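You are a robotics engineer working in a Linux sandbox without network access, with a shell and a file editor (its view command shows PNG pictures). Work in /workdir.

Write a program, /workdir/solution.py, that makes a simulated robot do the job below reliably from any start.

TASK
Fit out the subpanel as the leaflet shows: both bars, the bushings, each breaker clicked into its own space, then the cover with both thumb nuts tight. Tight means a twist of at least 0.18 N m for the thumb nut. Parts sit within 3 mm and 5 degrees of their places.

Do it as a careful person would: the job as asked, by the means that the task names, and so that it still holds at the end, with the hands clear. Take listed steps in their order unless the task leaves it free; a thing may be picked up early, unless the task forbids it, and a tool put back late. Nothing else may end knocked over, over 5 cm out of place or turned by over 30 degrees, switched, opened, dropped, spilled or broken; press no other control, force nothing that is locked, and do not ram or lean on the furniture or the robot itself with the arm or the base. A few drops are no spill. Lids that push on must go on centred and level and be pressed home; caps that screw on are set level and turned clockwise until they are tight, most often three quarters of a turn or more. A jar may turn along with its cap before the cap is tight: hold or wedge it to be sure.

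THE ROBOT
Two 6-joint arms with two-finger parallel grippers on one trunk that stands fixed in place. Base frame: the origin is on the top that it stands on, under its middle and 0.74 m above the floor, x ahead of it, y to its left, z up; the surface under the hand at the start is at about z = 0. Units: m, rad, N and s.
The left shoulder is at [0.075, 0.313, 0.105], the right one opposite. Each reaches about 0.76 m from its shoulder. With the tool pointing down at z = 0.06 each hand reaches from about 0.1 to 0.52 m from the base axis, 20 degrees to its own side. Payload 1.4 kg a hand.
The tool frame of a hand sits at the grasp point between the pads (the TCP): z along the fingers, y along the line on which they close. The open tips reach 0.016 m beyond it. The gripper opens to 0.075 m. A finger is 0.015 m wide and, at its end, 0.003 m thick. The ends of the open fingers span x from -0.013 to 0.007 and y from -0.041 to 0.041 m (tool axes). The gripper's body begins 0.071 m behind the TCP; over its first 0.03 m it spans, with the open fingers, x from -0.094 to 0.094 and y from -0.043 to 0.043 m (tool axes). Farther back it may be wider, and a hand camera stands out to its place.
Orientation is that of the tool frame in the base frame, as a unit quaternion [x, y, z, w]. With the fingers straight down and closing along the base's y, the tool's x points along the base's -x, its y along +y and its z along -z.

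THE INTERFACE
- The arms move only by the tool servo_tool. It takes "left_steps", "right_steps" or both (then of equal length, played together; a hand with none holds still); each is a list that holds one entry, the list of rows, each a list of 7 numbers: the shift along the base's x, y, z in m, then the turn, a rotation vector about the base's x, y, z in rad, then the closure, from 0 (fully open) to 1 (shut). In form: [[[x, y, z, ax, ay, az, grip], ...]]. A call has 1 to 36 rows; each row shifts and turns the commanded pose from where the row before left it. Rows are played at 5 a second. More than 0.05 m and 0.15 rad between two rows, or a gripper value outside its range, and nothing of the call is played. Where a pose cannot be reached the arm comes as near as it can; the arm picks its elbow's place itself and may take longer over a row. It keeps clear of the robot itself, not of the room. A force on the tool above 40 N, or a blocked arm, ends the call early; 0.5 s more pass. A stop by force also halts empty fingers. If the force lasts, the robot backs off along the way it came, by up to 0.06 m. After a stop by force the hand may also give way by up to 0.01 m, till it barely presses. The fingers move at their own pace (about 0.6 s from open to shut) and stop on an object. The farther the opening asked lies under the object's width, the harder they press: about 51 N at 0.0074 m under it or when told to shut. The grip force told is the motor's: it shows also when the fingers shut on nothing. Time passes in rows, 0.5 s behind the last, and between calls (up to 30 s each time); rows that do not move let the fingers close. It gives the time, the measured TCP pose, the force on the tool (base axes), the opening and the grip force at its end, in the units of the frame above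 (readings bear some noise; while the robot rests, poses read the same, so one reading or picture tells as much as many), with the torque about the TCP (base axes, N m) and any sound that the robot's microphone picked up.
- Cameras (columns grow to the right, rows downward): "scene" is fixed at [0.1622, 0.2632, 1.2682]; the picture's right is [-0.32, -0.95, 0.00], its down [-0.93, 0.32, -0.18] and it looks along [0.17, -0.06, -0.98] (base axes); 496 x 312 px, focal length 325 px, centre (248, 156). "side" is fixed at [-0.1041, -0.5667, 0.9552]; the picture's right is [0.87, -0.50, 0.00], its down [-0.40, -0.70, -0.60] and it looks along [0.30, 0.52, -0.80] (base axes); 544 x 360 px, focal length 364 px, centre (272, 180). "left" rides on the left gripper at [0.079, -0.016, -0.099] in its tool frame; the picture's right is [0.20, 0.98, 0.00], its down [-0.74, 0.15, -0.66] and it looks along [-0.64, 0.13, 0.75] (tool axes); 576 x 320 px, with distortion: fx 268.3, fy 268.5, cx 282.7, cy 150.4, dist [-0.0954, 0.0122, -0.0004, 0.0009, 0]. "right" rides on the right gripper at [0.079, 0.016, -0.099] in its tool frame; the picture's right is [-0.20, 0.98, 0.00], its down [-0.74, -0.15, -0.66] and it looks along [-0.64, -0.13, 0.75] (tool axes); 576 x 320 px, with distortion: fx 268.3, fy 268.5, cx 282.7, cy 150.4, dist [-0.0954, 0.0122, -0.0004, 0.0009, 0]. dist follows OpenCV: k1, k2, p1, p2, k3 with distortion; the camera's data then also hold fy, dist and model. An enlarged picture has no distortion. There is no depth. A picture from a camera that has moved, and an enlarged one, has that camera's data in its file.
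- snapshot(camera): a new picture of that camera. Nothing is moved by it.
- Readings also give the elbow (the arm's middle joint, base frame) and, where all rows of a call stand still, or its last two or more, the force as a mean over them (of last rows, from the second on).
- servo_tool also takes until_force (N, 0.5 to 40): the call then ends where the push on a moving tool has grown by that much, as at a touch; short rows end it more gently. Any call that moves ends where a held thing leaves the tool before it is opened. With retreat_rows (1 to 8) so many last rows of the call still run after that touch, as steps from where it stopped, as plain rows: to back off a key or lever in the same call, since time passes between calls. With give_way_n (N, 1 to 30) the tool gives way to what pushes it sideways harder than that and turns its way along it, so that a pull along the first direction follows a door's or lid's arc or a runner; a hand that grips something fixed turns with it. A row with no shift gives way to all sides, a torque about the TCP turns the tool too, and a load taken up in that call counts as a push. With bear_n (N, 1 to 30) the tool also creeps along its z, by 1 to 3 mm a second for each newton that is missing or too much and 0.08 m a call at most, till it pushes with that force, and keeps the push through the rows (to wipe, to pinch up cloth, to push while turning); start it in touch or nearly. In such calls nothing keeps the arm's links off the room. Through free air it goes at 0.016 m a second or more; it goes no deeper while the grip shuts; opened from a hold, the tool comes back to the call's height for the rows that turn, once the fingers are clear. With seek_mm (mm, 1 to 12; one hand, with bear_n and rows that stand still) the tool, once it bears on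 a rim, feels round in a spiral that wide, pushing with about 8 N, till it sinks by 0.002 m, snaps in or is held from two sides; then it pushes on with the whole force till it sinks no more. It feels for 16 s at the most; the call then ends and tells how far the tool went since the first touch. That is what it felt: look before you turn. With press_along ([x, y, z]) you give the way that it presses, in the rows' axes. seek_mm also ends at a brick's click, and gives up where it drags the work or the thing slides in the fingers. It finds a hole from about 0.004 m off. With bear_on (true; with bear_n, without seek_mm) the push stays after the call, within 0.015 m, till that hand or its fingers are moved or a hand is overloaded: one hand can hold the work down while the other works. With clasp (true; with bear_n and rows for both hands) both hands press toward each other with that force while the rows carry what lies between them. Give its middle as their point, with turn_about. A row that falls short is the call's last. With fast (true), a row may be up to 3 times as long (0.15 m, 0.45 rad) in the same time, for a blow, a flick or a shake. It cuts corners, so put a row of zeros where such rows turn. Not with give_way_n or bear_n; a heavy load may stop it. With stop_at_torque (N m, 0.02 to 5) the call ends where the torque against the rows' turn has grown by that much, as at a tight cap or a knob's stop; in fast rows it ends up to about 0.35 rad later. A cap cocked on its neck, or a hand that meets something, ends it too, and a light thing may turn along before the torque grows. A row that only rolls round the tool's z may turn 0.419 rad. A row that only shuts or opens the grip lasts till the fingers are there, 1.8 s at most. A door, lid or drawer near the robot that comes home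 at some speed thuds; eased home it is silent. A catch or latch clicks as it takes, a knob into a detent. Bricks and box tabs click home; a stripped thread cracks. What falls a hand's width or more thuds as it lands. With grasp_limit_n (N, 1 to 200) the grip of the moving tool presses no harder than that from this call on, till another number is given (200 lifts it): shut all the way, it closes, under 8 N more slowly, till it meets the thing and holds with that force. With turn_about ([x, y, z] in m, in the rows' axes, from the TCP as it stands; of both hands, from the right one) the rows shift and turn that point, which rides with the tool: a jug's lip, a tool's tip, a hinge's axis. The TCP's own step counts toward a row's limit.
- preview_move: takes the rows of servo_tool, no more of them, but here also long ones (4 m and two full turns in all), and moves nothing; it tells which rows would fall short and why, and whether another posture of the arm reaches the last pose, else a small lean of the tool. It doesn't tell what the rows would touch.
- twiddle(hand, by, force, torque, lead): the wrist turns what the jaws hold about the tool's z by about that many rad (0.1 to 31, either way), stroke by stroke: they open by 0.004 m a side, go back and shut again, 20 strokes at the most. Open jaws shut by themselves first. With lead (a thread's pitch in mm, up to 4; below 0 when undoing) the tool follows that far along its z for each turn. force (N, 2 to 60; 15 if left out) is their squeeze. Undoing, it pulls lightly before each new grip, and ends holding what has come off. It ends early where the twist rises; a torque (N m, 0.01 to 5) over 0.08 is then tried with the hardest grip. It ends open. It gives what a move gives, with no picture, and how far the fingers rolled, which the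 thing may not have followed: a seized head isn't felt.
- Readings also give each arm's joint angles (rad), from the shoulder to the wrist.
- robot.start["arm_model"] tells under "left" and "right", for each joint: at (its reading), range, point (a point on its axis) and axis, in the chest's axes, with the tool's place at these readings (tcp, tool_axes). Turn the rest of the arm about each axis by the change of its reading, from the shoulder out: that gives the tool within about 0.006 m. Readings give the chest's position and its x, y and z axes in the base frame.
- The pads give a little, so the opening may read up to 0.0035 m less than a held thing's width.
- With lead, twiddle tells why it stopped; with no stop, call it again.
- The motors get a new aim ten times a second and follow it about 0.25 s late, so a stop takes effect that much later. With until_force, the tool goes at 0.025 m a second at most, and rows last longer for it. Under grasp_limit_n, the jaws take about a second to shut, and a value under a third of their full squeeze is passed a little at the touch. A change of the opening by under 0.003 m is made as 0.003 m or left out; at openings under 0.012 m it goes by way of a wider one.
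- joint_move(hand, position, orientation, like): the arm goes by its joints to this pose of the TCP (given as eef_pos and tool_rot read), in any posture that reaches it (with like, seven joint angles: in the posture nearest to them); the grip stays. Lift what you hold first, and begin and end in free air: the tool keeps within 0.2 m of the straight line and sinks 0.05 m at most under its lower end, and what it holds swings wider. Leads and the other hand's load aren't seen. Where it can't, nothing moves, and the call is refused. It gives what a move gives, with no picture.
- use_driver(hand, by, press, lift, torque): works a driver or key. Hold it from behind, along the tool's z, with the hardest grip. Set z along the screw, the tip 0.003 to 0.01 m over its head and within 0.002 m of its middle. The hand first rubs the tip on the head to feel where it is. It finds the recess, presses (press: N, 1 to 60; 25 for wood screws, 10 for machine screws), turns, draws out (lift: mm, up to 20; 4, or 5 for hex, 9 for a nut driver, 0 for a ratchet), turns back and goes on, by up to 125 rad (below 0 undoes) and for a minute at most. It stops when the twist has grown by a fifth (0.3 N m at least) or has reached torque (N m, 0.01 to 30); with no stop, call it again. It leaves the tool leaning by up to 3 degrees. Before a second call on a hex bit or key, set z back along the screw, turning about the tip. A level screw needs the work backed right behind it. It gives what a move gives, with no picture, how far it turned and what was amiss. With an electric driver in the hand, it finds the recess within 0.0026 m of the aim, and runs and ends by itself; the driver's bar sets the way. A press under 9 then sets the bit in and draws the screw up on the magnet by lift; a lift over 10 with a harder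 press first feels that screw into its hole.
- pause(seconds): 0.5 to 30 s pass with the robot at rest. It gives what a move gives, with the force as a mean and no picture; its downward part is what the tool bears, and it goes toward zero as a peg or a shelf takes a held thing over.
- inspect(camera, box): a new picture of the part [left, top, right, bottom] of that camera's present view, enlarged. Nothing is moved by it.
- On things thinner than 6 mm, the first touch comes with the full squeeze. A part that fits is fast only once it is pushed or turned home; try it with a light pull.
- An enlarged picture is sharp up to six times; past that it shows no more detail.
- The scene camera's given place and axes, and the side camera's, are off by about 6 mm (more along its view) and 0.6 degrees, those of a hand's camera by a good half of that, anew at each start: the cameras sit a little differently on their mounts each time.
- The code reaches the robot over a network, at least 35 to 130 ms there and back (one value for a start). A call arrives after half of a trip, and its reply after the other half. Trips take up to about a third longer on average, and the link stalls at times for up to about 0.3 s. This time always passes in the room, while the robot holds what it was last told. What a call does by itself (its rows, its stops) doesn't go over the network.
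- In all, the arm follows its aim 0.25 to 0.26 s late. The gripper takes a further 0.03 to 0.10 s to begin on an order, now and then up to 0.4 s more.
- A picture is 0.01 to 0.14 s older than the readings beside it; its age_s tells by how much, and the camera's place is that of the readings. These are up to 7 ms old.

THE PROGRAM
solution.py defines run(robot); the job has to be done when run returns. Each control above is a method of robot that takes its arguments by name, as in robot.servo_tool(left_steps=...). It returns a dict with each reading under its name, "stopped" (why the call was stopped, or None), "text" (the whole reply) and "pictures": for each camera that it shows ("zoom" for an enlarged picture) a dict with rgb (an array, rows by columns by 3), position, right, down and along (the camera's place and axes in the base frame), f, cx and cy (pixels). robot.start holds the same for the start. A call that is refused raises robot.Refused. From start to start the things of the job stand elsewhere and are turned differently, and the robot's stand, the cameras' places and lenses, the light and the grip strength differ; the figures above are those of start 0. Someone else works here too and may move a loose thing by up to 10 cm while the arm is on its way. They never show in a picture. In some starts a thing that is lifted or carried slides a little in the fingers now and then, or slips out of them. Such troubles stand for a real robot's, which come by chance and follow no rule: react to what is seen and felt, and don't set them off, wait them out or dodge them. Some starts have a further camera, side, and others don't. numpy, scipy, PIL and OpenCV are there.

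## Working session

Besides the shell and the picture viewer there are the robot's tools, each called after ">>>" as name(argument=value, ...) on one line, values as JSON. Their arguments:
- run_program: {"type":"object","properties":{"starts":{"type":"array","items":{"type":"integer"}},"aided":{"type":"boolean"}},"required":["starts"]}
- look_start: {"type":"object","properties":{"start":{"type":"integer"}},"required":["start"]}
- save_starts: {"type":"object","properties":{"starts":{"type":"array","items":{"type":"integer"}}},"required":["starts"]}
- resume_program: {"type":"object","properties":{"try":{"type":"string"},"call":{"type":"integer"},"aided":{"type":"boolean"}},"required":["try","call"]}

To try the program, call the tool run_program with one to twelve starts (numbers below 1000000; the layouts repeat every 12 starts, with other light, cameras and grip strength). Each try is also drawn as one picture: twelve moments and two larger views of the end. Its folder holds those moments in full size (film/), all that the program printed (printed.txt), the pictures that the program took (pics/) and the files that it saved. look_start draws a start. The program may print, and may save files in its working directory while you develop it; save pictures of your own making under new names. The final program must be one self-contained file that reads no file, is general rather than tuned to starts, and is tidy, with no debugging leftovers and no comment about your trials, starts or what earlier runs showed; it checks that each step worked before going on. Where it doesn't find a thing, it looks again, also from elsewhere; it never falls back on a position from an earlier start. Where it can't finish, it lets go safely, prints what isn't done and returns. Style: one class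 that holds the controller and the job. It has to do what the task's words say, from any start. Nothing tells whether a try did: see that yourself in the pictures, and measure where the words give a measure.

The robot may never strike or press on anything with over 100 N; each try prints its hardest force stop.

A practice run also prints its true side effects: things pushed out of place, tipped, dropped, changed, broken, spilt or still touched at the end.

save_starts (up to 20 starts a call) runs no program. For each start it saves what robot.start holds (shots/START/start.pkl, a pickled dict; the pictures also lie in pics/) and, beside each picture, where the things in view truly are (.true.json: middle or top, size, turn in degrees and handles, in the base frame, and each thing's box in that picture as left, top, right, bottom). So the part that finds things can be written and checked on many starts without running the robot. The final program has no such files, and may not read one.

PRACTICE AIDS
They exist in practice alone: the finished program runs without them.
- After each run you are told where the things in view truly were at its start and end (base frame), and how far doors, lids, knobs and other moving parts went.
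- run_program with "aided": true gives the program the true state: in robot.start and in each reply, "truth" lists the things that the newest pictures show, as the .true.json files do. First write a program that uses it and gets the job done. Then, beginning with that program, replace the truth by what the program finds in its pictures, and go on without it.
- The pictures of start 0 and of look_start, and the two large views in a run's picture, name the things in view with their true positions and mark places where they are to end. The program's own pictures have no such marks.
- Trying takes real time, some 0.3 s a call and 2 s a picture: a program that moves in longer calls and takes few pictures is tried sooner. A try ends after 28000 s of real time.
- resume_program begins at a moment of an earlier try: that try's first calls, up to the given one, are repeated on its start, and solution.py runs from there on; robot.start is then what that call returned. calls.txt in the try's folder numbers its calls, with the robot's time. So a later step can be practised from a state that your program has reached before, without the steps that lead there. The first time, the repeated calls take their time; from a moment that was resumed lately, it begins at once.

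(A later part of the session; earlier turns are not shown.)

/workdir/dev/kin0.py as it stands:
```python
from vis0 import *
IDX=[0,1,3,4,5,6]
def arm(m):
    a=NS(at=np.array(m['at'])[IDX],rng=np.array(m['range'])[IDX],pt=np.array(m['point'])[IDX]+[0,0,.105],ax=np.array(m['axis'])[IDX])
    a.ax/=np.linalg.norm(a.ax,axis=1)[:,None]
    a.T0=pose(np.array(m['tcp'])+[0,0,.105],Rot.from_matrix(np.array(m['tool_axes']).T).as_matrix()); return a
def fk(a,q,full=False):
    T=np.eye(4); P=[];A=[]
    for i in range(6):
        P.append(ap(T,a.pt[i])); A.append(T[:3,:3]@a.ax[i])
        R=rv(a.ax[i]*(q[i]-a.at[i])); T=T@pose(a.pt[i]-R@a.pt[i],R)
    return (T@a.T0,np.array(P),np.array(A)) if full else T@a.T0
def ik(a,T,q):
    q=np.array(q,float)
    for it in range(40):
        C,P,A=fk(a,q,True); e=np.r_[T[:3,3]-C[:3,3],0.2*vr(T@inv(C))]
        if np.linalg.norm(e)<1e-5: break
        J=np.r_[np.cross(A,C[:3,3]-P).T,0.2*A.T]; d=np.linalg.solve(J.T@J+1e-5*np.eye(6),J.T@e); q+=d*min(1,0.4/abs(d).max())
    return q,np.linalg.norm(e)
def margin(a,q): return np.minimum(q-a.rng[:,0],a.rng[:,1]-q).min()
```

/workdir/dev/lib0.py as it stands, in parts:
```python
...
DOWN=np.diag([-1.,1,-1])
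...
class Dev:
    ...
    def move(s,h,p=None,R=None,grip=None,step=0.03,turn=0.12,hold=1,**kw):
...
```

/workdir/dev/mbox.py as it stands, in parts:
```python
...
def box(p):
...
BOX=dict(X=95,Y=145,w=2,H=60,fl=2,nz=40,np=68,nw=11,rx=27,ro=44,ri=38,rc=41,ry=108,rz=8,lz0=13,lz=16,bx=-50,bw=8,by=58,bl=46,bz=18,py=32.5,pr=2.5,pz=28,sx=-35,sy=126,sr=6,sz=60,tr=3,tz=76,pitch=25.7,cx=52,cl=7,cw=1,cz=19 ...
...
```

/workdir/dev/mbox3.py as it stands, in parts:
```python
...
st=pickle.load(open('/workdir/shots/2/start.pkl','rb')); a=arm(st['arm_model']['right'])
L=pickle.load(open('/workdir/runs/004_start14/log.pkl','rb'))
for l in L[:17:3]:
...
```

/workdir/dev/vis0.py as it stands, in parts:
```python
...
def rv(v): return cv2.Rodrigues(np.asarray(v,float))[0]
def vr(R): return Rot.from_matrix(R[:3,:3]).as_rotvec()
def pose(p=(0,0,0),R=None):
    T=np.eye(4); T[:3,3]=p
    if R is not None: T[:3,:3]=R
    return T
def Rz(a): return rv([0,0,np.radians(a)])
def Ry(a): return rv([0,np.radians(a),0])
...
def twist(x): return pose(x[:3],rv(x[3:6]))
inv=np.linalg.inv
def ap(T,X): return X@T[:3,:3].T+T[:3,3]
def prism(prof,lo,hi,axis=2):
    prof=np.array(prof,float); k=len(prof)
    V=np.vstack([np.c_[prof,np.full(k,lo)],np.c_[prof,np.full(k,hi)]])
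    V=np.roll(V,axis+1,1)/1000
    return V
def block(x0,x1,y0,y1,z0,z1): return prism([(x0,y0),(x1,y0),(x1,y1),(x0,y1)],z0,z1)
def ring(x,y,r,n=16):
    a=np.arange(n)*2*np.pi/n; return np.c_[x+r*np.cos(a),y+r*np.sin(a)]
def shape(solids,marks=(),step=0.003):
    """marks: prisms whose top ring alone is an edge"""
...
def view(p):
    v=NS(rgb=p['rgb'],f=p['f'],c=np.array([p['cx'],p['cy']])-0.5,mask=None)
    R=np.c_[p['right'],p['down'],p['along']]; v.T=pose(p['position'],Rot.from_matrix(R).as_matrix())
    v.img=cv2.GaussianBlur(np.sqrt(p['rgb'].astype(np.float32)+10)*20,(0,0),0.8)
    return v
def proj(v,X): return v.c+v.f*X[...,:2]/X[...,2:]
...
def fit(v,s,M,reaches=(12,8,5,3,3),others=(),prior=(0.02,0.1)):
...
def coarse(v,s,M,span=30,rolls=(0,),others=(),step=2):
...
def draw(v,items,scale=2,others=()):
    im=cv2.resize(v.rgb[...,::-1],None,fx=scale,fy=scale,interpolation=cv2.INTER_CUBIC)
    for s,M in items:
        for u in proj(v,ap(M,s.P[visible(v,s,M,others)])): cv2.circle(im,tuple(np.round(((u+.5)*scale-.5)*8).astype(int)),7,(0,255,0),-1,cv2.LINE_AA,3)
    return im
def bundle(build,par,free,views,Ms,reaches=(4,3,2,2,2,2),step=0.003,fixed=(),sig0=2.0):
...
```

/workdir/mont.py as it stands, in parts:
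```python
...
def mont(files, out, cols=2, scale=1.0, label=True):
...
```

View /workdir/v/a.png

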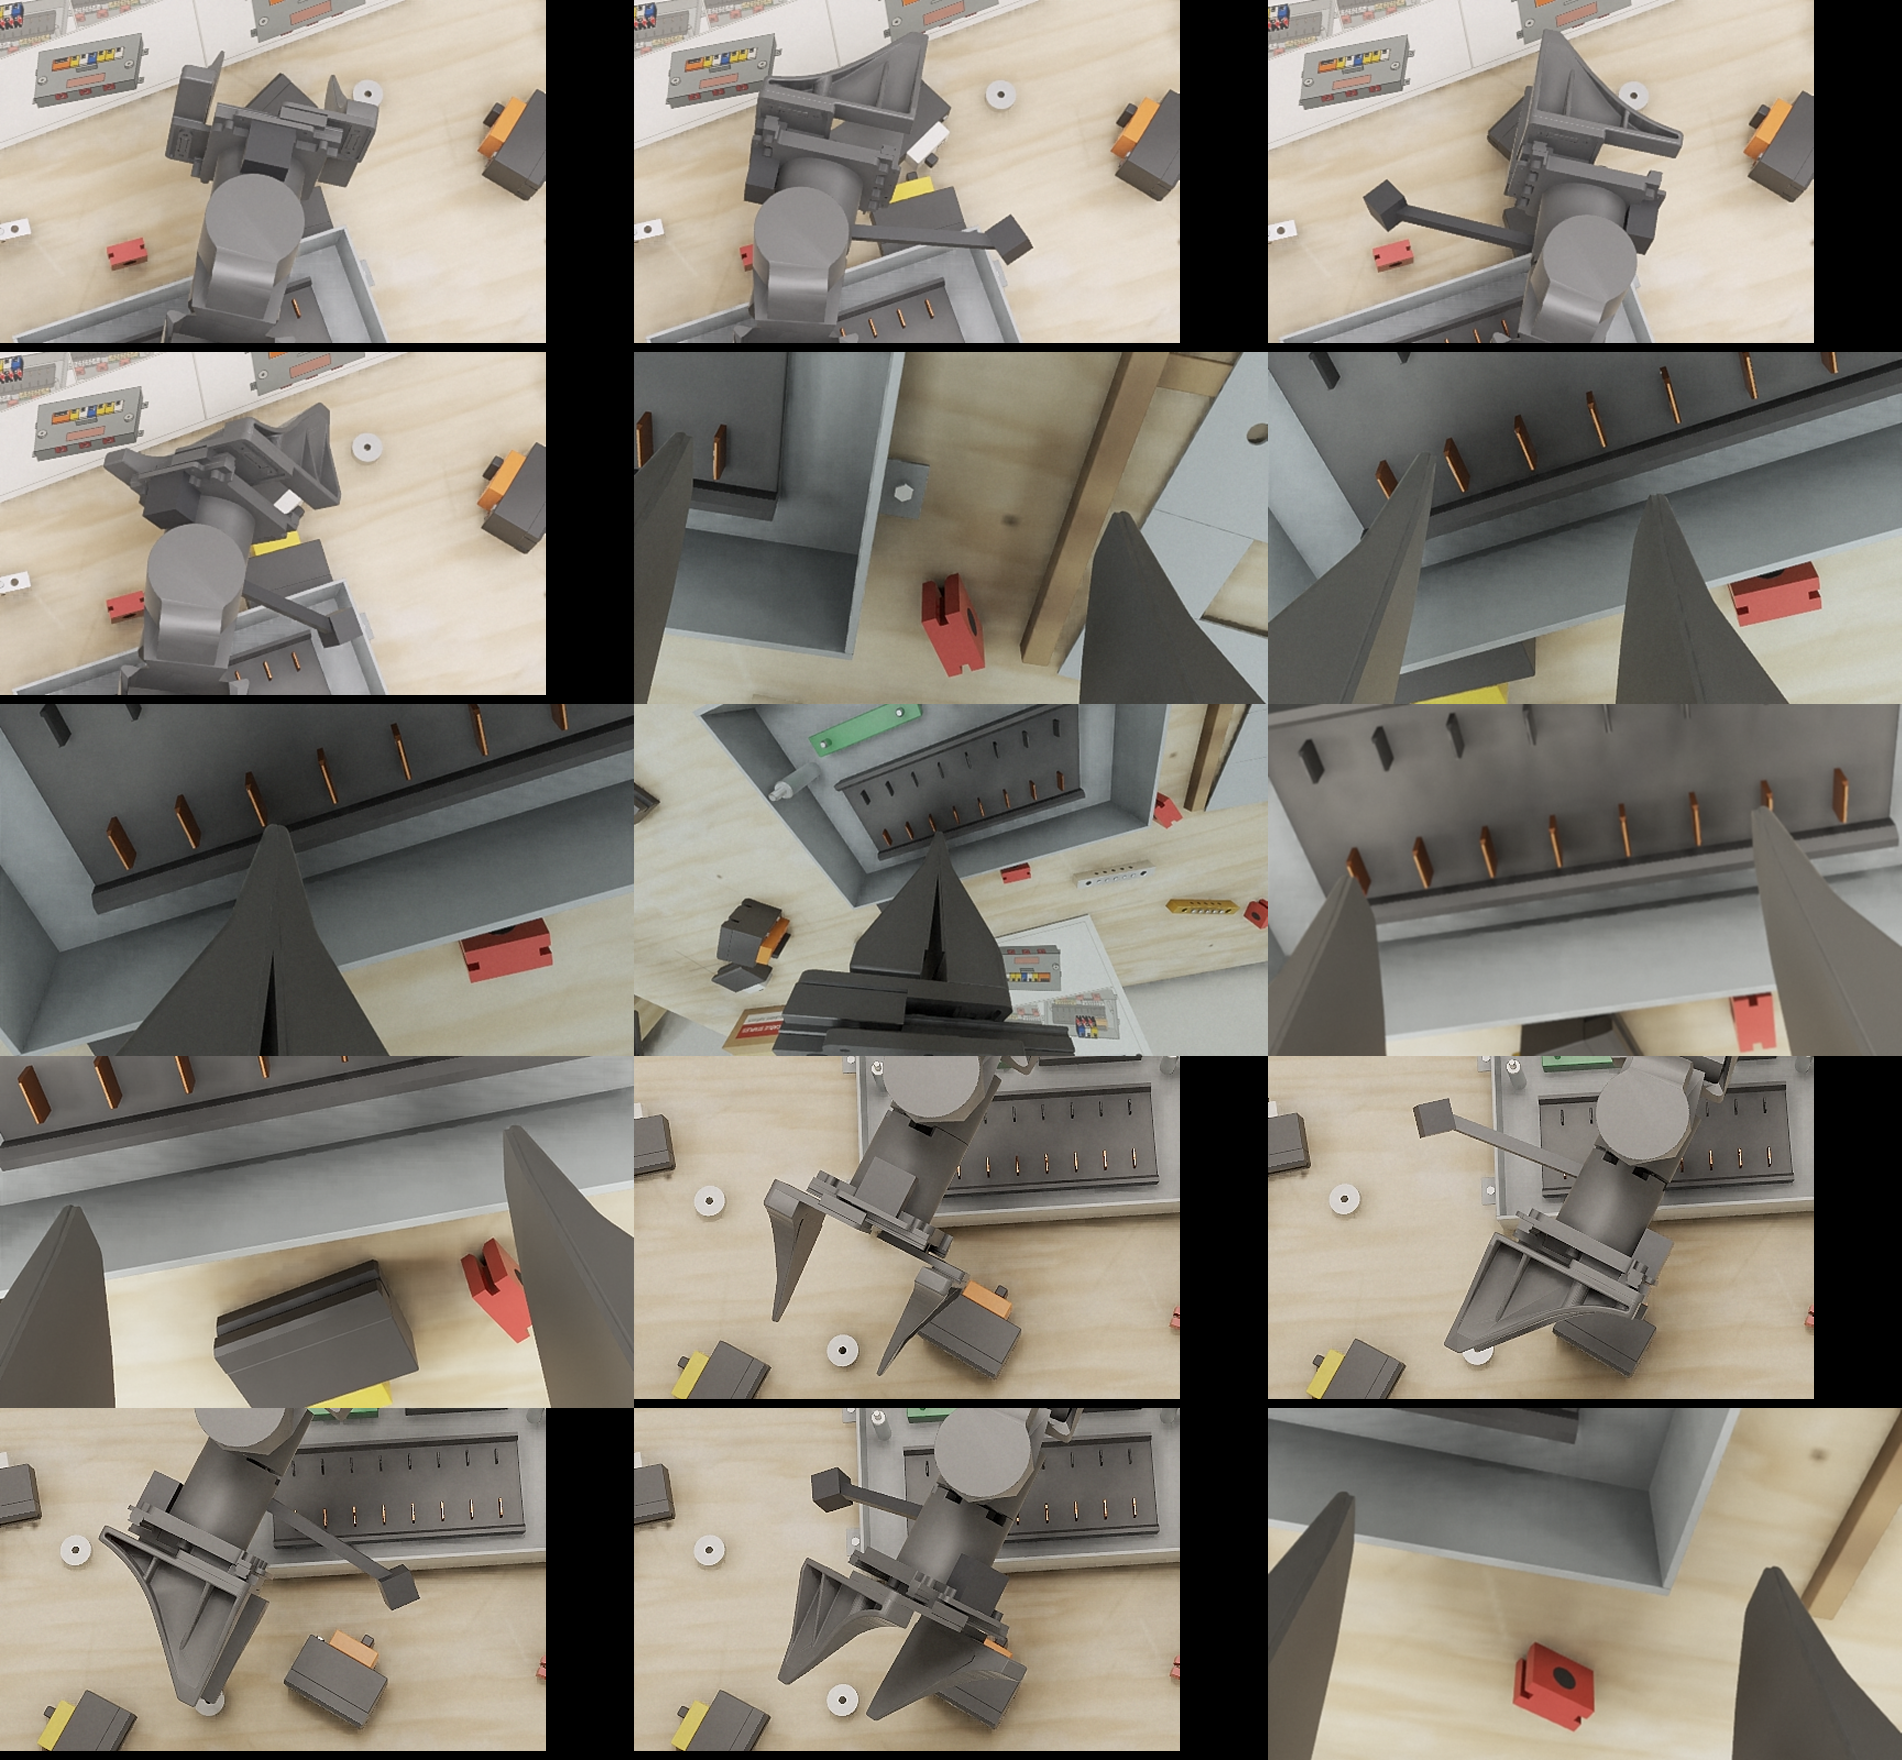

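```bash
cd /workdir/dev; cat > cal1.py <<'EOF'
from mbox import *
from kin0 import *
par=pickle.load(open('/tmp/b3.pkl','rb'))[0]; par.update(pz=35); s=shape(*box(par),step=0.004)
out={}
for st,c in((0,[.27,.17]),(5,[.26,-.3]),(9,[.25,-.3]),(11,[.25,.27])):
    L=pickle.load(open(f'/workdir/runs/006_start{st}/log.pkl','rb')); B=[l for l in L if l['tag']=='box']
    I=np.array([cv2.GaussianBlur(l['pic']['rgb'].mean(2),(0,0),1) for l in B]); m=(np.percentile(I,92,axis=0)<np.percentile(I,95)*0.72).astype(np.uint8); m[:90]=0
    m=cv2.dilate(cv2.morphologyEx(m,cv2.MORPH_OPEN,np.ones((3,3),np.uint8)),np.ones((11,11),np.uint8))
    v=view(B[0]['pic']); v.mask=m; best=(0,)
    for dy in np.arange(-.09,.091,.03):
        for dx in(-.03,0,.03):
            M,q,n=fit(v,s,coarse(v,s,inv(v.T)@pose([c[0]+dx,c[1]+dy,0]),24,(-8,-4,0,4,8),step=3))
            if q>best[0]: best=(q,v.T@M)
    TB=best[1]; R=[]
    for l in L:
        if l['tag']=='box':
            v=view(l['pic']); v.mask=m; M,q,n=fit(v,s,coarse(v,s,inv(v.T)@TB,36,(-4,-2,0,2,4),step=3)); R.append(NS(v=v,M=M,q=q,last=l['last'],tag='box',h=l['cam']))
        if l['tag']=='boxzoom':
            v=view(l['pic']); M,q,n=fit(v,s,R[-1].M,(4,3,2)); R.append(NS(v=v,M=M,q=q,last=l['last'],tag='zoom',h=l['cam']))
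    print(st,TB[:3,3],np.round([r.q for r in R],1)); out[st]=R
V=[r.v for st in out for r in out[st] if r.tag=='zoom' or r is out[st][0]]+[r.v for r in out[9][::2]]; Ms=[r.M for st in out for r in out[st] if r.tag=='zoom' or r is out[st][0]]+[r.M for r in out[9][::2]]
par,Ms=bundle(box,par,[k for k in BOX if k not in('Y','fl')],V,Ms,reaches=(2,2,1.5,1.5,1.5))
import sys; sys.path.insert(0,'/workdir'); import mont
k=np.argsort([-((r.rgb[...,1].astype(int)-r.rgb[...,0])>25).sum() for r in V])[:3]
mont.mont([V[i].rgb[...,::-1] for i in k],'/workdir/v/a.png',3,1.1)
s=shape(*box(par),step=0.004)
for st in out:
    for r in out[st]: r.M,r.q,n=fit(r.v,s,r.M,(2,2)); r.T=r.v.T; r.v=None
pickle.dump((par,out),open('/tmp/c1.pkl','wb'))
EOF
time python3 cal1.py | grep -v '^ [01]\.'
cat > cal2.py <<'EOF'
from kin0 import *
from scipy.optimize import least_squares
par,out=pickle.load(open('/tmp/c1.pkl','rb'))
for st,R in out.items():
    R=[r for r in R if r.tag=='box']; h=R[0].h; S=pickle.load(open(f'/workdir/shots/{st}/start.pkl','rb')); a=arm(S['arm_model'][h])
    C=pose([0.079,0.0163*(1 if h=='right' else -1),-0.0997],(inv(a.T0)@view(S['pictures'][h]).T)[:3,:3])
    Q=np.array([ik(a,r.T@inv(C),np.array(r.last[h+'_joint angles'])[IDX])[0] for r in R]); dq=np.sign(np.diff(Q,axis=0,prepend=Q[:1]))
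    good=[i for i,r in enumerate(R) if r.q>0.6]
    def grav(q):
        T,P,A=fk(a,q,True); ms=[(1,(P[1]+P[2])/2,1.2),(2,(P[2]+P[3])/2,1.0),(3,P[4],0.5),(5,ap(T,np.array([-0.044,0,-0.1])),0.9)]
        return np.array([sum(m*np.cross(c-P[j],[0,0,-9.8])@A[j] for k,c,m in ms if k>=j) for j in range(6)])
    G=np.array([grav(q) for q in Q])
    for mode in('off','grav','dir','sign','scale','sin'):
        F={'off':0*G,'grav':G,'dir':dq,'sign':np.tanh(G/0.05),'scale':Q-Q.mean(0),'sin':Q-Q.mean(0)}[mode]
        def res(x,raw=False):
            TB=pose([x[0],x[1],0],rv([0,0,x[2]])); o=[]
            for i in good:
                T=fk(a,Q[i]+x[3:9]+x[15:21]*F[i]+(x[21:27]*(F[i]**2-(F**2).mean(0)) if mode=='sin' else 0))@C@twist(x[9:15])@inv(C); E=TB@inv(R[i].M)@inv(C)
                o.append(np.r_[(T[:3,3]-E[:3,3])*1000,np.degrees(vr(T@inv(E)))*2])
            return np.array(o) if raw else np.r_[np.ravel(o),x[3:9]/0.05,x[9:12]/0.005,x[12:15]/0.01,x[15:]/0.1]
        T0=R[0].T@R[0].M; x=least_squares(res,np.r_[T0[:2,3],np.zeros(25)],loss='soft_l1').x
        print(st,mode,'rms',np.sqrt((res(x,1)**2).mean(0)).round(2),'off',np.degrees(x[3:9]).round(1),'x',np.degrees(x[15:21]).round(2), *(['cam',(x[9:12]*1000).round(1),x[:3]] if mode=='off' else []))
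EOF
python3 cal2.py
```

```text
0 [0.3044 0.148  0.0027] [0.8 0.8 0.8 0.8 0.8 0.9 0.8 0.8 0.6 0.8 0.8 0.8 0.7 0.7 0.8 0.8 0.7 0.8 0.8 0.8 0.  0.8 0.8 0.7 0.5 0.8 0.8 0.8 0.8 0.8 0.8 0.8 0.8 0.8 0.8 0.8 0.7 0.8 0.8 0.8 0.8 0.8
5 [ 0.3049 -0.3042  0.    ] [0.7 0.7 0.7 0.7 0.7 0.8 0.7 0.7 0.7 0.7 0.7 0.8 0.7 0.7 0.7 0.7 0.7 0.7 0.7 0.7 0.7 0.6 0.7 0.7 0.7 0.7 0.7 0.7 0.7 0.7 0.7 0.7 0.7 0.7 0.7 0.7 0.7 0.7 0.7 0.7 0.8 0.7
9 [ 0.2494 -0.3041  0.0014] [0.8 0.8 0.8 0.9 0.8 0.8 0.8 0.8 0.7 0.8 0.8 0.9 0.8 0.8 0.8 0.8 0.8 0.8 0.7 0.6 0.4 0.9 0.8 0.8 0.8 0.8 0.8 0.8 0.8 0.8 0.8 0.8 0.8 0.8 0.8 0.8 0.8 0.8 0.8 0.8 0.8 0.8
11 [0.2419 0.2    0.0006] [0.8 0.8 0.8 0.7 0.8 0.8 0.7 0.8 0.7 0.8 0.7 0.8 0.7 0.7 0.8 0.7 0.7 0.8 0.8 0.8 0.6 0.8 0.8 0.7 0.7 0.7 0.8 0.7 0.8 0.7 0.8 0.8 0.7 0.8 0.7 0.8 0.6 0.8 0.8 0.8 0.8 0.8
X=94.97(0.02) w=3.07(0.01) H=61.29(0.03) nz=39.34(0.06) np=70.00(0.03) nw=11.98(0.02) rx=26.09(0.01) ro=44.00(0.01) ri=37.48(0.01) rc=40.45(0.01) ry=108.90(0.02) rz=11.30(0.03) lz0=17.15(0.03) lz=21.17(0.03) bx=-51.04(0.01) bw=7.78(0.01) by=58.00(0.01) bl=45.74(0.02) bz=25.24(0.04) py=32.00(0.02) pr=2.82(0.01) pz=35.24(0.05) sx=-34.96(0.02) sy=125.99(0.02) sr=6.53(0.01) sz=60.29(0.07) tr=2.99(0.02) tz=75.08(0.09) pitch=25.42(0.00) cx=48.06(0.02) cl=7.97(0.01) cw=0.93(0.01) cz=22.18(0.05) dx=2.09(0.02) dl=5.99(0.01) dw=0.91(0.01) dz=21.09(0.04)
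quality [0.82 0.8  0.59 0.75 0.75 0.75 0.55 0.82 0.76 0.69 0.77 0.71 0.75 0.71 0.74 0.72 0.74 0.75 0.67 0.69 0.73 0.64 0.68 0.76 0.74 0.8  0.85 0.82 0.78 0.82 0.8  0.43 0.77
0 off rms [1.22 0.74 2.06 0.93 0.69 0.29] off [-0.3 -0.3  1.4  2.9 -0.6 -0.9] x [0. 0. 0. 0. 0. 0.] cam [4.5 1.1 3.3] [0.2783 0.1502 0.0042]
0 grav rms [0.75 0.67 2.03 0.94 0.56 0.3 ] off [-0.1 -0.7  0.3  2.4 -0.5 -0.9] x [ 0.    0.08  0.32  0.65 -1.21  0.02]
0 dir rms [1.18 0.77 2.05 0.9  0.7  0.28] off [-0.2 -0.3  1.4  2.9 -0.6 -0.8] x [-0.02  0.05  0.01 -0.02  0.06 -0.08]
0 sign rms [0.99 0.64 2.09 0.92 0.58 0.3 ] off [-0.2 -0.5  0.3  2.5 -0.5 -0.8] x [-0.    0.15  1.4   0.25 -0.11  0.36]
0 scale rms [1.02 0.79 2.03 0.74 0.63 0.33] off [-0.1 -0.2  2.1  2.2 -0.6 -0.9] x [-0.06  0.59  0.83  0.37  1.41 -0.02]
0 sin rms [0.95 0.83 2.03 0.74 0.58 0.33] off [-0.2 -0.2  2.1  2.2 -0.6 -0.8] x [-0.08  0.62  0.88  0.32  1.38 -0.02]
5 off rms [1.2  0.7  0.5  0.3  0.46 0.36] off [ 0.3 -0.4  1.5  1.  -0.4 -1.3] x [0. 0. 0. 0. 0. 0.] cam [ 3.3  0.4 -5.7] [ 0.2853 -0.2987  0.0096]
5 grav rms [0.43 0.6  0.45 0.27 0.34 0.35] off [ 0.  -0.8 -0.4  1.1 -0.3 -1.1] x [ 0.    0.11  0.33  0.81  0.4  -0.02]
5 dir rms [1.05 0.63 0.48 0.32 0.47 0.33] off [ 0.2 -0.3  1.4  1.1 -0.4 -1.3] x [-0.1   0.03  0.03 -0.12 -0.01 -0.08]
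5 sign rms [0.84 0.54 0.38 0.35 0.37 0.36] off [ 0.1 -0.8  0.3  1.  -0.4 -1.2] x [ 0.    0.37  1.18  0.29  0.04 -0.64]
5 scale rms [1.04 0.66 0.47 0.32 0.42 0.35] off [ 0.2 -0.4  1.3  1.3 -0.4 -1.3] x [-0.04  0.39  0.13 -1.64 -0.19 -0.04]
5 sin rms [0.94 0.62 0.47 0.34 0.38 0.34] off [ 0.1 -0.4  1.3  1.3 -0.4 -1.3] x [-0.09  0.4   0.22 -1.97 -0.28 -0.06]
9 off rms [1.39 1.01 0.41 0.43 0.51 0.32] off [ 0.5 -0.1  1.5  2.2 -0.8 -0.3] x [0. 0. 0. 0. 0. 0.] cam [1.2 3.6 3.3] [ 0.2314 -0.2975  0.0149]
9 grav rms [0.58 1.06 0.28 0.59 0.39 0.3 ] off [ 0.2 -0.6 -0.1  2.2 -0.7 -0.2] x [-0.    0.13  0.27  0.85  0.4  -0.  ]
9 dir rms [1.22 0.98 0.4  0.44 0.52 0.25] off [ 0.5  0.   1.3  2.2 -0.8 -0.4] x [-0.11  0.07  0.05 -0.08  0.01 -0.08]
9 sign rms [1.03 1.03 0.29 0.53 0.44 0.31] off [ 0.4 -0.5  0.3  2.1 -0.7 -0.3] x [-0.    0.34  1.16  0.28  0.05 -0.04]
9 scale rms [1.22 0.98 0.37 0.46 0.46 0.29] off [ 0.4 -0.   1.3  2.3 -0.8 -0.4] x [-0.2   0.55  0.41 -1.11 -0.12 -0.04]
9 sin rms [1.12 0.97 0.41 0.47 0.43 0.28] off [ 0.4 -0.1  1.3  2.3 -0.8 -0.4] x [-0.24  0.57  0.5  -1.36 -0.19 -0.05]
11 off rms [0.63 0.51 0.41 0.69 0.64 0.26] off [-0.1 -0.2  0.7 -0.8 -0.1  0.4] x [0. 0. 0. 0. 0. 0.] cam [ 0.3  1.3 -0.3] [0.246  0.1991 0.004 ]
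11 grav rms [0.32 0.48 0.44 0.69 0.47 0.27] off [-0.1 -0.6  0.6 -1.2 -0.1  0.4] x [ 0.    0.07  0.09  0.43 -0.97 -0.03]
11 dir rms [0.55 0.49 0.42 0.7  0.65 0.2 ] off [-0.2 -0.2  0.6 -0.8 -0.1  0.4] x [-0.07  0.04  0.02 -0.03  0.01 -0.05]
11 sign rms [0.41 0.46 0.42 0.7  0.49 0.26] off [ 0.  -0.5  0.2 -1.1 -0.1  0.4] x [-0.    0.24  0.74  0.18 -0.08 -0.73]
11 scale rms [0.48 0.52 0.44 0.63 0.54 0.22] off [-0.1 -0.2  1.1 -1.3 -0.1  0.4] x [-0.16  0.4   0.32 -0.08  0.82 -0.03]
11 sin rms [0.47 0.51 0.41 0.62 0.5  0.22] off [-0.1 -0.2  1.1 -1.3 -0.1  0.4] x [-0.17  0.42  0.36 -0.2   0.79 -0.02]
real	0m31.305s
user	0m32.859s
sys	0m1.575s
```

View /workdir/v/a.png

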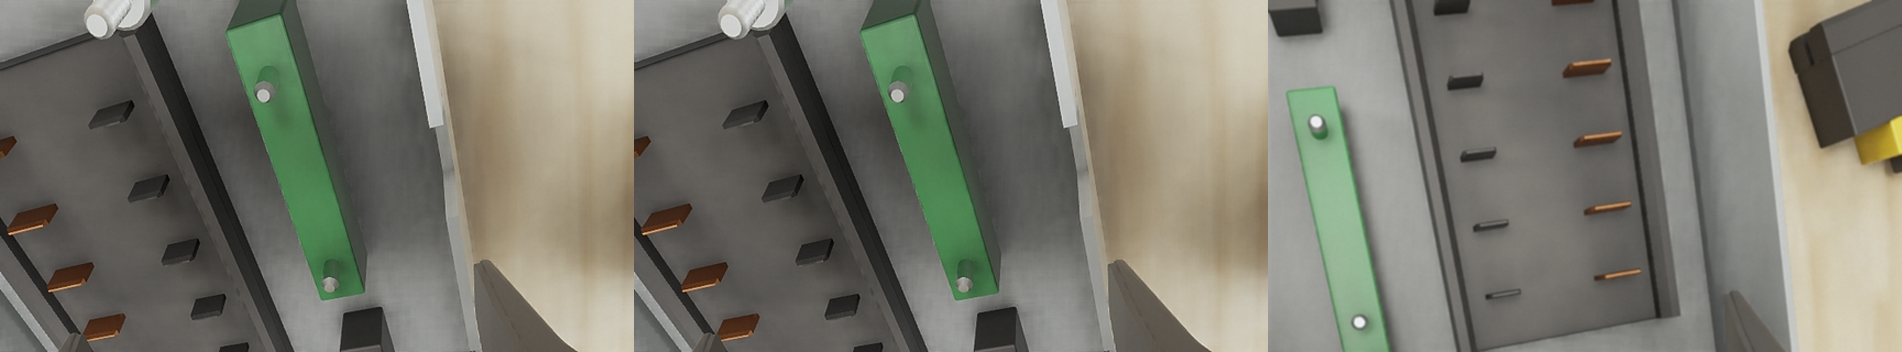

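```bash
cd /workdir/dev; cat > mfing.py <<'EOF'
from vis0 import *
import sys; sys.path.insert(0,'/workdir'); import mont
L=pickle.load(open('/workdir/runs/006_start11/log.pkl','rb')); G=[l for l in L if l['tag']=='gripper']; ims=[]
for l,(ax,off) in zip([G[1],G[2],G[0]],[(1,0.0375),(1,0.0375),(0,0.0)]):
    v=view(l['pic']); T=pose(l['last']['left_eef_pos'],Rot.from_quat(l['last']['left_tool_rot']).as_matrix()); M=inv(v.T)@T
    sgn=np.sign(inv(M)[ax,3]); a,b=np.meshgrid(np.arange(-130,130,.4)/1000,np.arange(-220,40,.4)/1000)
    X=np.stack([a,0*a+sgn*off,b] if ax==1 else [0*a+off,a,b],-1); U=proj(v,ap(M,X)).astype(np.float32); im=cv2.remap(v.rgb[...,::-1].copy(),U[...,0],U[...,1],cv2.INTER_CUBIC)
    for k in range(-120,130,20): cv2.line(im,(int((k+130)/.4),0),(int((k+130)/.4),650),(0,200,0) if k else (0,0,255),1); cv2.putText(im,str(k),(int((k+130)/.4),10),0,.35,(255,0,0))
    for k in range(-200,40,20): cv2.line(im,(0,int((k+220)/.4)),(650,int((k+220)/.4)),(0,200,0) if k else (0,0,255),1); cv2.putText(im,str(k),(0,int((k+220)/.4)),0,.35,(255,0,0))
    ims.append(im)
mont.mont(ims,'/workdir/v/a.png',3,1)
def cover(p):
    p=NS(**p); S=[block(-p.X,p.w0,-p.Y,p.Y,0,p.t),block(p.w1,p.X,-p.Y,p.Y,0,p.t),block(p.w0,p.w1,p.wy,p.Y,0,p.t),block(p.w0,p.w1,-p.Y,-p.wy,0,p.t),block(p.hx-p.hw,p.hx+p.hw,-p.hl,p.hl,p.t,p.hz)]
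    return S,[prism(ring(p.sx,s*p.sy,p.sr,12),0,p.t) for s in(-1,1)]+[block(p.l0,p.l1,-p.ly,p.ly,0,p.t),block(p.l2,p.l1,-p.ly,p.ly,0,p.t)]
COVER=dict(X=97,Y=147,t=2,w0=4.5,w1=47.5,wy=103.5,hx=-10,hw=4,hl=30,hz=22,sx=-35,sy=126,sr=4.5,l0=-77,l1=-43,l2=-61,ly=55)
s=shape(*cover(COVER)); V=[];Ms=[]
for f,idx,T in(('004_start14',[20],pose([.285,.045,.012])),('004_start2',[20,24],pose([.285,.045,.012]))):
    L=pickle.load(open(f'/workdir/runs/{f}/log.pkl','rb'))
    for i in idx:
        v=view(L[i]['pic']); M,q,n=fit(v,s,coarse(v,s,inv(v.T)@T,30,(-1,0,1))); V.append(v); Ms.append(M)
for st,h,T in((0,'left',pose([.355,.546,.010],Rz(-7))),(8,'left',pose([.28,.67,.012],Rz(-2))),(11,'left',pose([.225,.568,.012],Rz(-20)))):
    p=pickle.load(open(f'/workdir/shots/{st}/start.pkl','rb'))['pictures'][h]; K=np.array([[p['f'],0,p['cx']-.5],[0,p['fy'],p['cy']-.5],[0,0,1]]); K2=K.copy(); K2[1,1]=p['f']
    p['rgb']=cv2.undistort(p['rgb'],K,p['dist'],None,K2); v=view(p); M,q,n=fit(v,s,coarse(v,s,inv(v.T)@T,40,(-4,-2,0,2,4))); V.append(v); Ms.append(M)
par,Ms=bundle(cover,COVER,[k for k in COVER if k not in('Y','t')],V,Ms,reaches=(4,3,3,2,2,2)); s=shape(*cover(par))
mont.mont([draw(v,[(s,M)],1.15) for v,M in zip(V,Ms)],'/workdir/v/b.png',3,1)
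EOF
python3 mfing.py; cd ..; cat > solution.py <<'EOF'
import sys; sys.path.insert(0,'/workdir/dev')
from lib0 import *
def run(robot):
    d=Dev(robot); h='right'; f=open('out.txt','w')
    d.move(h,[0.28,-0.3,0.14],DOWN); p0,R0=d.cmd[h]
    for y in(-0.3,-0.37):
      for yaw,tilt in((0,0),(0,10),(0,20),(0,30),(90,0),(-90,0),(90,10),(90,20)):
        res=[]
        for x in(0.138,0.18):
          for z in(0.1,0.06):
            R=Ry(tilt)@Rz(yaw)@DOWN; p=np.array([x,y,z])
            r=robot.preview_move(right_steps=[[[0,0,-0.03,*map(float,vr(R@R0.T)),0.5],[*map(float,p-p0+[0,0,0.03]),0,0,0,0.5]]]); res.append(r['text'].replace('right hand would fall short: ','').replace(' (1 is at the shoulder)','')[:95])
        print(y,yaw,tilt,res,file=f)
EOF
```

```text
X=96.79(0.18) w0=4.50(0.11) w1=47.68(0.10) wy=103.75(0.09) hx=-8.23(0.19) hw=3.52(0.12) hl=29.81(0.20) hz=21.52(0.25) sx=-34.79(0.19) sy=126.17(0.15) sr=3.90(0.11) l0=-78.61(0.18) l1=-44.74(0.14) l2=-63.70(0.19) ly=54.91(0.08)
quality [0.8  0.83 0.61 0.43 0.5  0.65]
```

View /workdir/v/a.png

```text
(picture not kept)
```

View /workdir/v/b.png

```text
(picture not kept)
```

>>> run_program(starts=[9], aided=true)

```text
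start 9: the program ran to its end; ended at 5 s after 65 calls; force stops 0; side effects: none; picture: runs/007_start9/film.png
truly, at the start (base frame, m): neutral bar middle [0.423, 0.093, 0.008], turned -150.0 degrees; ground bar middle [0.566, 0.006, 0.008], turned 63.0 degrees; cable bushing middle [0.421, -0.019, 0.013], turned 120.0 degrees; cable bushing middle [0.411, -0.24, 0.013], turned -149.0 degrees; cable bushing middle [0.366, -0.543, 0.013], turned -82.0 degrees; subpanel cover middle [0.232, 0.108, 0.021], turned 95.0 degrees; orange double breaker middle [0.017, -0.629, 0.025], turned -112.0 degrees; yellow breaker middle [0.318, -0.729, 0.012], turned -65.0 degrees; white breaker middle [0.366, -0.62, 0.012], turned -78.0 degrees; blue breaker middle [0.26, -0.495, 0.012], turned 113.0 degrees; yellow breaker middle [0.085, -0.52, 0.012], turned 100.0 degrees; yellow breaker middle [0.434, -0.317, 0.012], turned -166.0 degrees; white breaker middle [0.403, -0.465, 0.012], turned -167.0 degrees; thumb nut middle [0.205, -0.563, 0.008], turned -155.0 degrees; thumb nut middle [0.198, -0.801, 0.008], turned 112.0 degrees; leaflet middle [0.621, -0.319, 0.133], turned -83.0 degrees
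truly, at the end (base frame, m): neutral bar middle [0.423, 0.093, 0.008], turned -150.0 degrees; ground bar middle [0.566, 0.006, 0.008], turned 63.0 degrees; cable bushing middle [0.421, -0.019, 0.013], turned 120.0 degrees; cable bushing middle [0.411, -0.24, 0.013], turned -149.0 degrees; cable bushing middle [0.366, -0.543, 0.013], turned -82.0 degrees; subpanel cover middle [0.232, 0.108, 0.021], turned 95.0 degrees; orange double breaker middle [0.017, -0.629, 0.025], turned -112.0 degrees; yellow breaker middle [0.318, -0.729, 0.012], turned -65.0 degrees; white breaker middle [0.366, -0.62, 0.012], turned -78.0 degrees; blue breaker middle [0.26, -0.495, 0.012], turned 113.0 degrees; yellow breaker middle [0.085, -0.52, 0.012], turned 100.0 degrees; yellow breaker middle [0.434, -0.317, 0.012], turned -166.0 degrees; white breaker middle [0.403, -0.465, 0.012], turned -167.0 degrees; thumb nut middle [0.205, -0.563, 0.008], turned -155.0 degrees; thumb nut middle [0.198, -0.801, 0.008], turned 112.0 degrees; leaflet middle [0.621, -0.319, 0.133], turned -83.0 degrees
```

```bash
cd /workdir; cat runs/007*/out.txt | sed 's/every row would be reached/OK/g; s/row 2 (row 2: //g' | cut -c 1-330
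```

```text
-0.3 0 0 ["the arm would meet the robot's body; short by 0.026 m and 0.0 rad; no clear postu", "the arm would meet the robot's body; short by 0.054 m and 0.0 rad; no clear postu", 'every row is in reach', "the arm would meet the robot's body; short by 0.021 m and 0.0 rad; no clear postu"]
-0.3 0 10 ["the arm would meet the robot's body; short by 0.019 m and 0.0 rad; no clear postu", "the arm would meet the robot's body; short by 0.039 m and 0.0 rad; no clear postu", 'every row is in reach', "the arm would meet the robot's body; short by 0.005 m and 0.0 rad; no clear postu"]
-0.3 0 20 ["the arm would meet the robot's body; short by 0.01 m and 0.0 rad; no clear postur", "the arm would meet the robot's body; short by 0.026 m and 0.0 rad; no clear postu", 'every row is in reach', 'every row is in reach']
-0.3 0 30 ['row 1, 2 (row 1: joint 4 at its end; short by 0.013 m and 0.244 rad; another posture of the arm', 'row 1, 2 (row 1: joint 4 at its end; short by 0.013 m and 0.244 rad; no clear posture reaches t', 'row 1, 2 (row 1: joint 4 at its end; short by 0.013 m and 0.244 rad; another posture of the arm', 'row 1 (row 1: joint 4
-0.3 90 0 ["the arm would meet the robot's body; short by 0.032 m and 0.0 rad; no clear postu", "the arm would meet the robot's body; short by 0.044 m and 0.0 rad; no clear postu", 'every row is in reach', "the arm would meet the robot's body; short by 0.006 m and 0.0 rad; no clear postu"]
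-0.3 -90 0 ["the arm would meet the robot's body; short by 0.034 m and 0.0 rad; no clear postu", "the arm would meet the robot's body; short by 0.045 m and 0.0 rad; no clear postu", 'every row is in reach', "the arm would meet the robot's body; short by 0.007 m and 0.0 rad; no clear postu"]
-0.3 90 10 ["the arm would meet the robot's body; short by 0.031 m and 0.0 rad; no clear postu", "the arm would meet the robot's body; short by 0.034 m and 0.0 rad; no clear postu", 'every row is in reach', 'every row is in reach']
-0.3 90 20 ['row 1, 2 (row 1: joint 4 at its end; short by 0.0 m and 0.105 rad; no clear posture reaches the', 'row 1, 2 (row 1: joint 4 at its end; short by 0.0 m and 0.105 rad; no clear posture reaches the', 'row 1 (row 1: joint 4 at its end; short by 0.0 m and 0.105 rad; another posture of the arm reac', 'row 1 (row 1: joint 
-0.37 0 0 ['every row is in reach', "the arm would meet the robot's body; short by 0.051 m and 0.0 rad; no clear postu", 'every row is in reach', "the arm would meet the robot's body; short by 0.006 m and 0.0 rad; no clear postu"]
-0.37 0 10 ['every row is in reach', "the arm would meet the robot's body; short by 0.03 m and 0.0 rad; no clear postur", 'every row is in reach', 'every row is in reach']
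-0.37 0 20 ['every row is in reach', 'every row is in reach', 'every row is in reach', 'every row is in reach']
-0.37 0 30 ['row 1, 2 (row 1: joint 4 at its end; short by 0.013 m and 0.244 rad; another posture of the arm', 'row 1, 2 (row 1: joint 4 at its end; short by 0.013 m and 0.244 rad; another posture of the arm', 'row 1, 2 (row 1: joint 4 at its end; short by 0.013 m and 0.244 rad; another posture of the arm', 'row 1 (row 1: joint 
-0.37 90 0 ["the arm would meet the robot's body; short by 0.031 m and 0.0 rad; no clear postu", "the arm would meet the robot's body; short by 0.053 m and 0.0 rad; no clear postu", 'every row is in reach', "the arm would meet the robot's body; short by 0.009 m and 0.0 rad; no clear postu"]
-0.37 -90 0 ['every row is in reach', "the arm would meet the robot's body; short by 0.013 m and 0.0 rad; no clear postu", 'every row is in reach', 'every row is in reach']
-0.37 90 10 ['joint 4 at its end; short by 0.018 m and 0.0 rad; no clear posture reaches the la', "the arm would meet the robot's body; short by 0.039 m and 0.0 rad; no clear postu", 'every row is in reach', 'every row is in reach']
-0.37 90 20 ['row 1, 2 (row 1: joint 4 at its end; short by 0.0 m and 0.105 rad; no clear posture reaches the', 'row 1, 2 (row 1: joint 4 at its end; short by 0.0 m and 0.105 rad; no clear posture reaches the', 'row 1, 2 (row 1: joint 4 at its end; short by 0.0 m and 0.105 rad; no clear posture reaches the', 'row 1 (row 1: joint
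```

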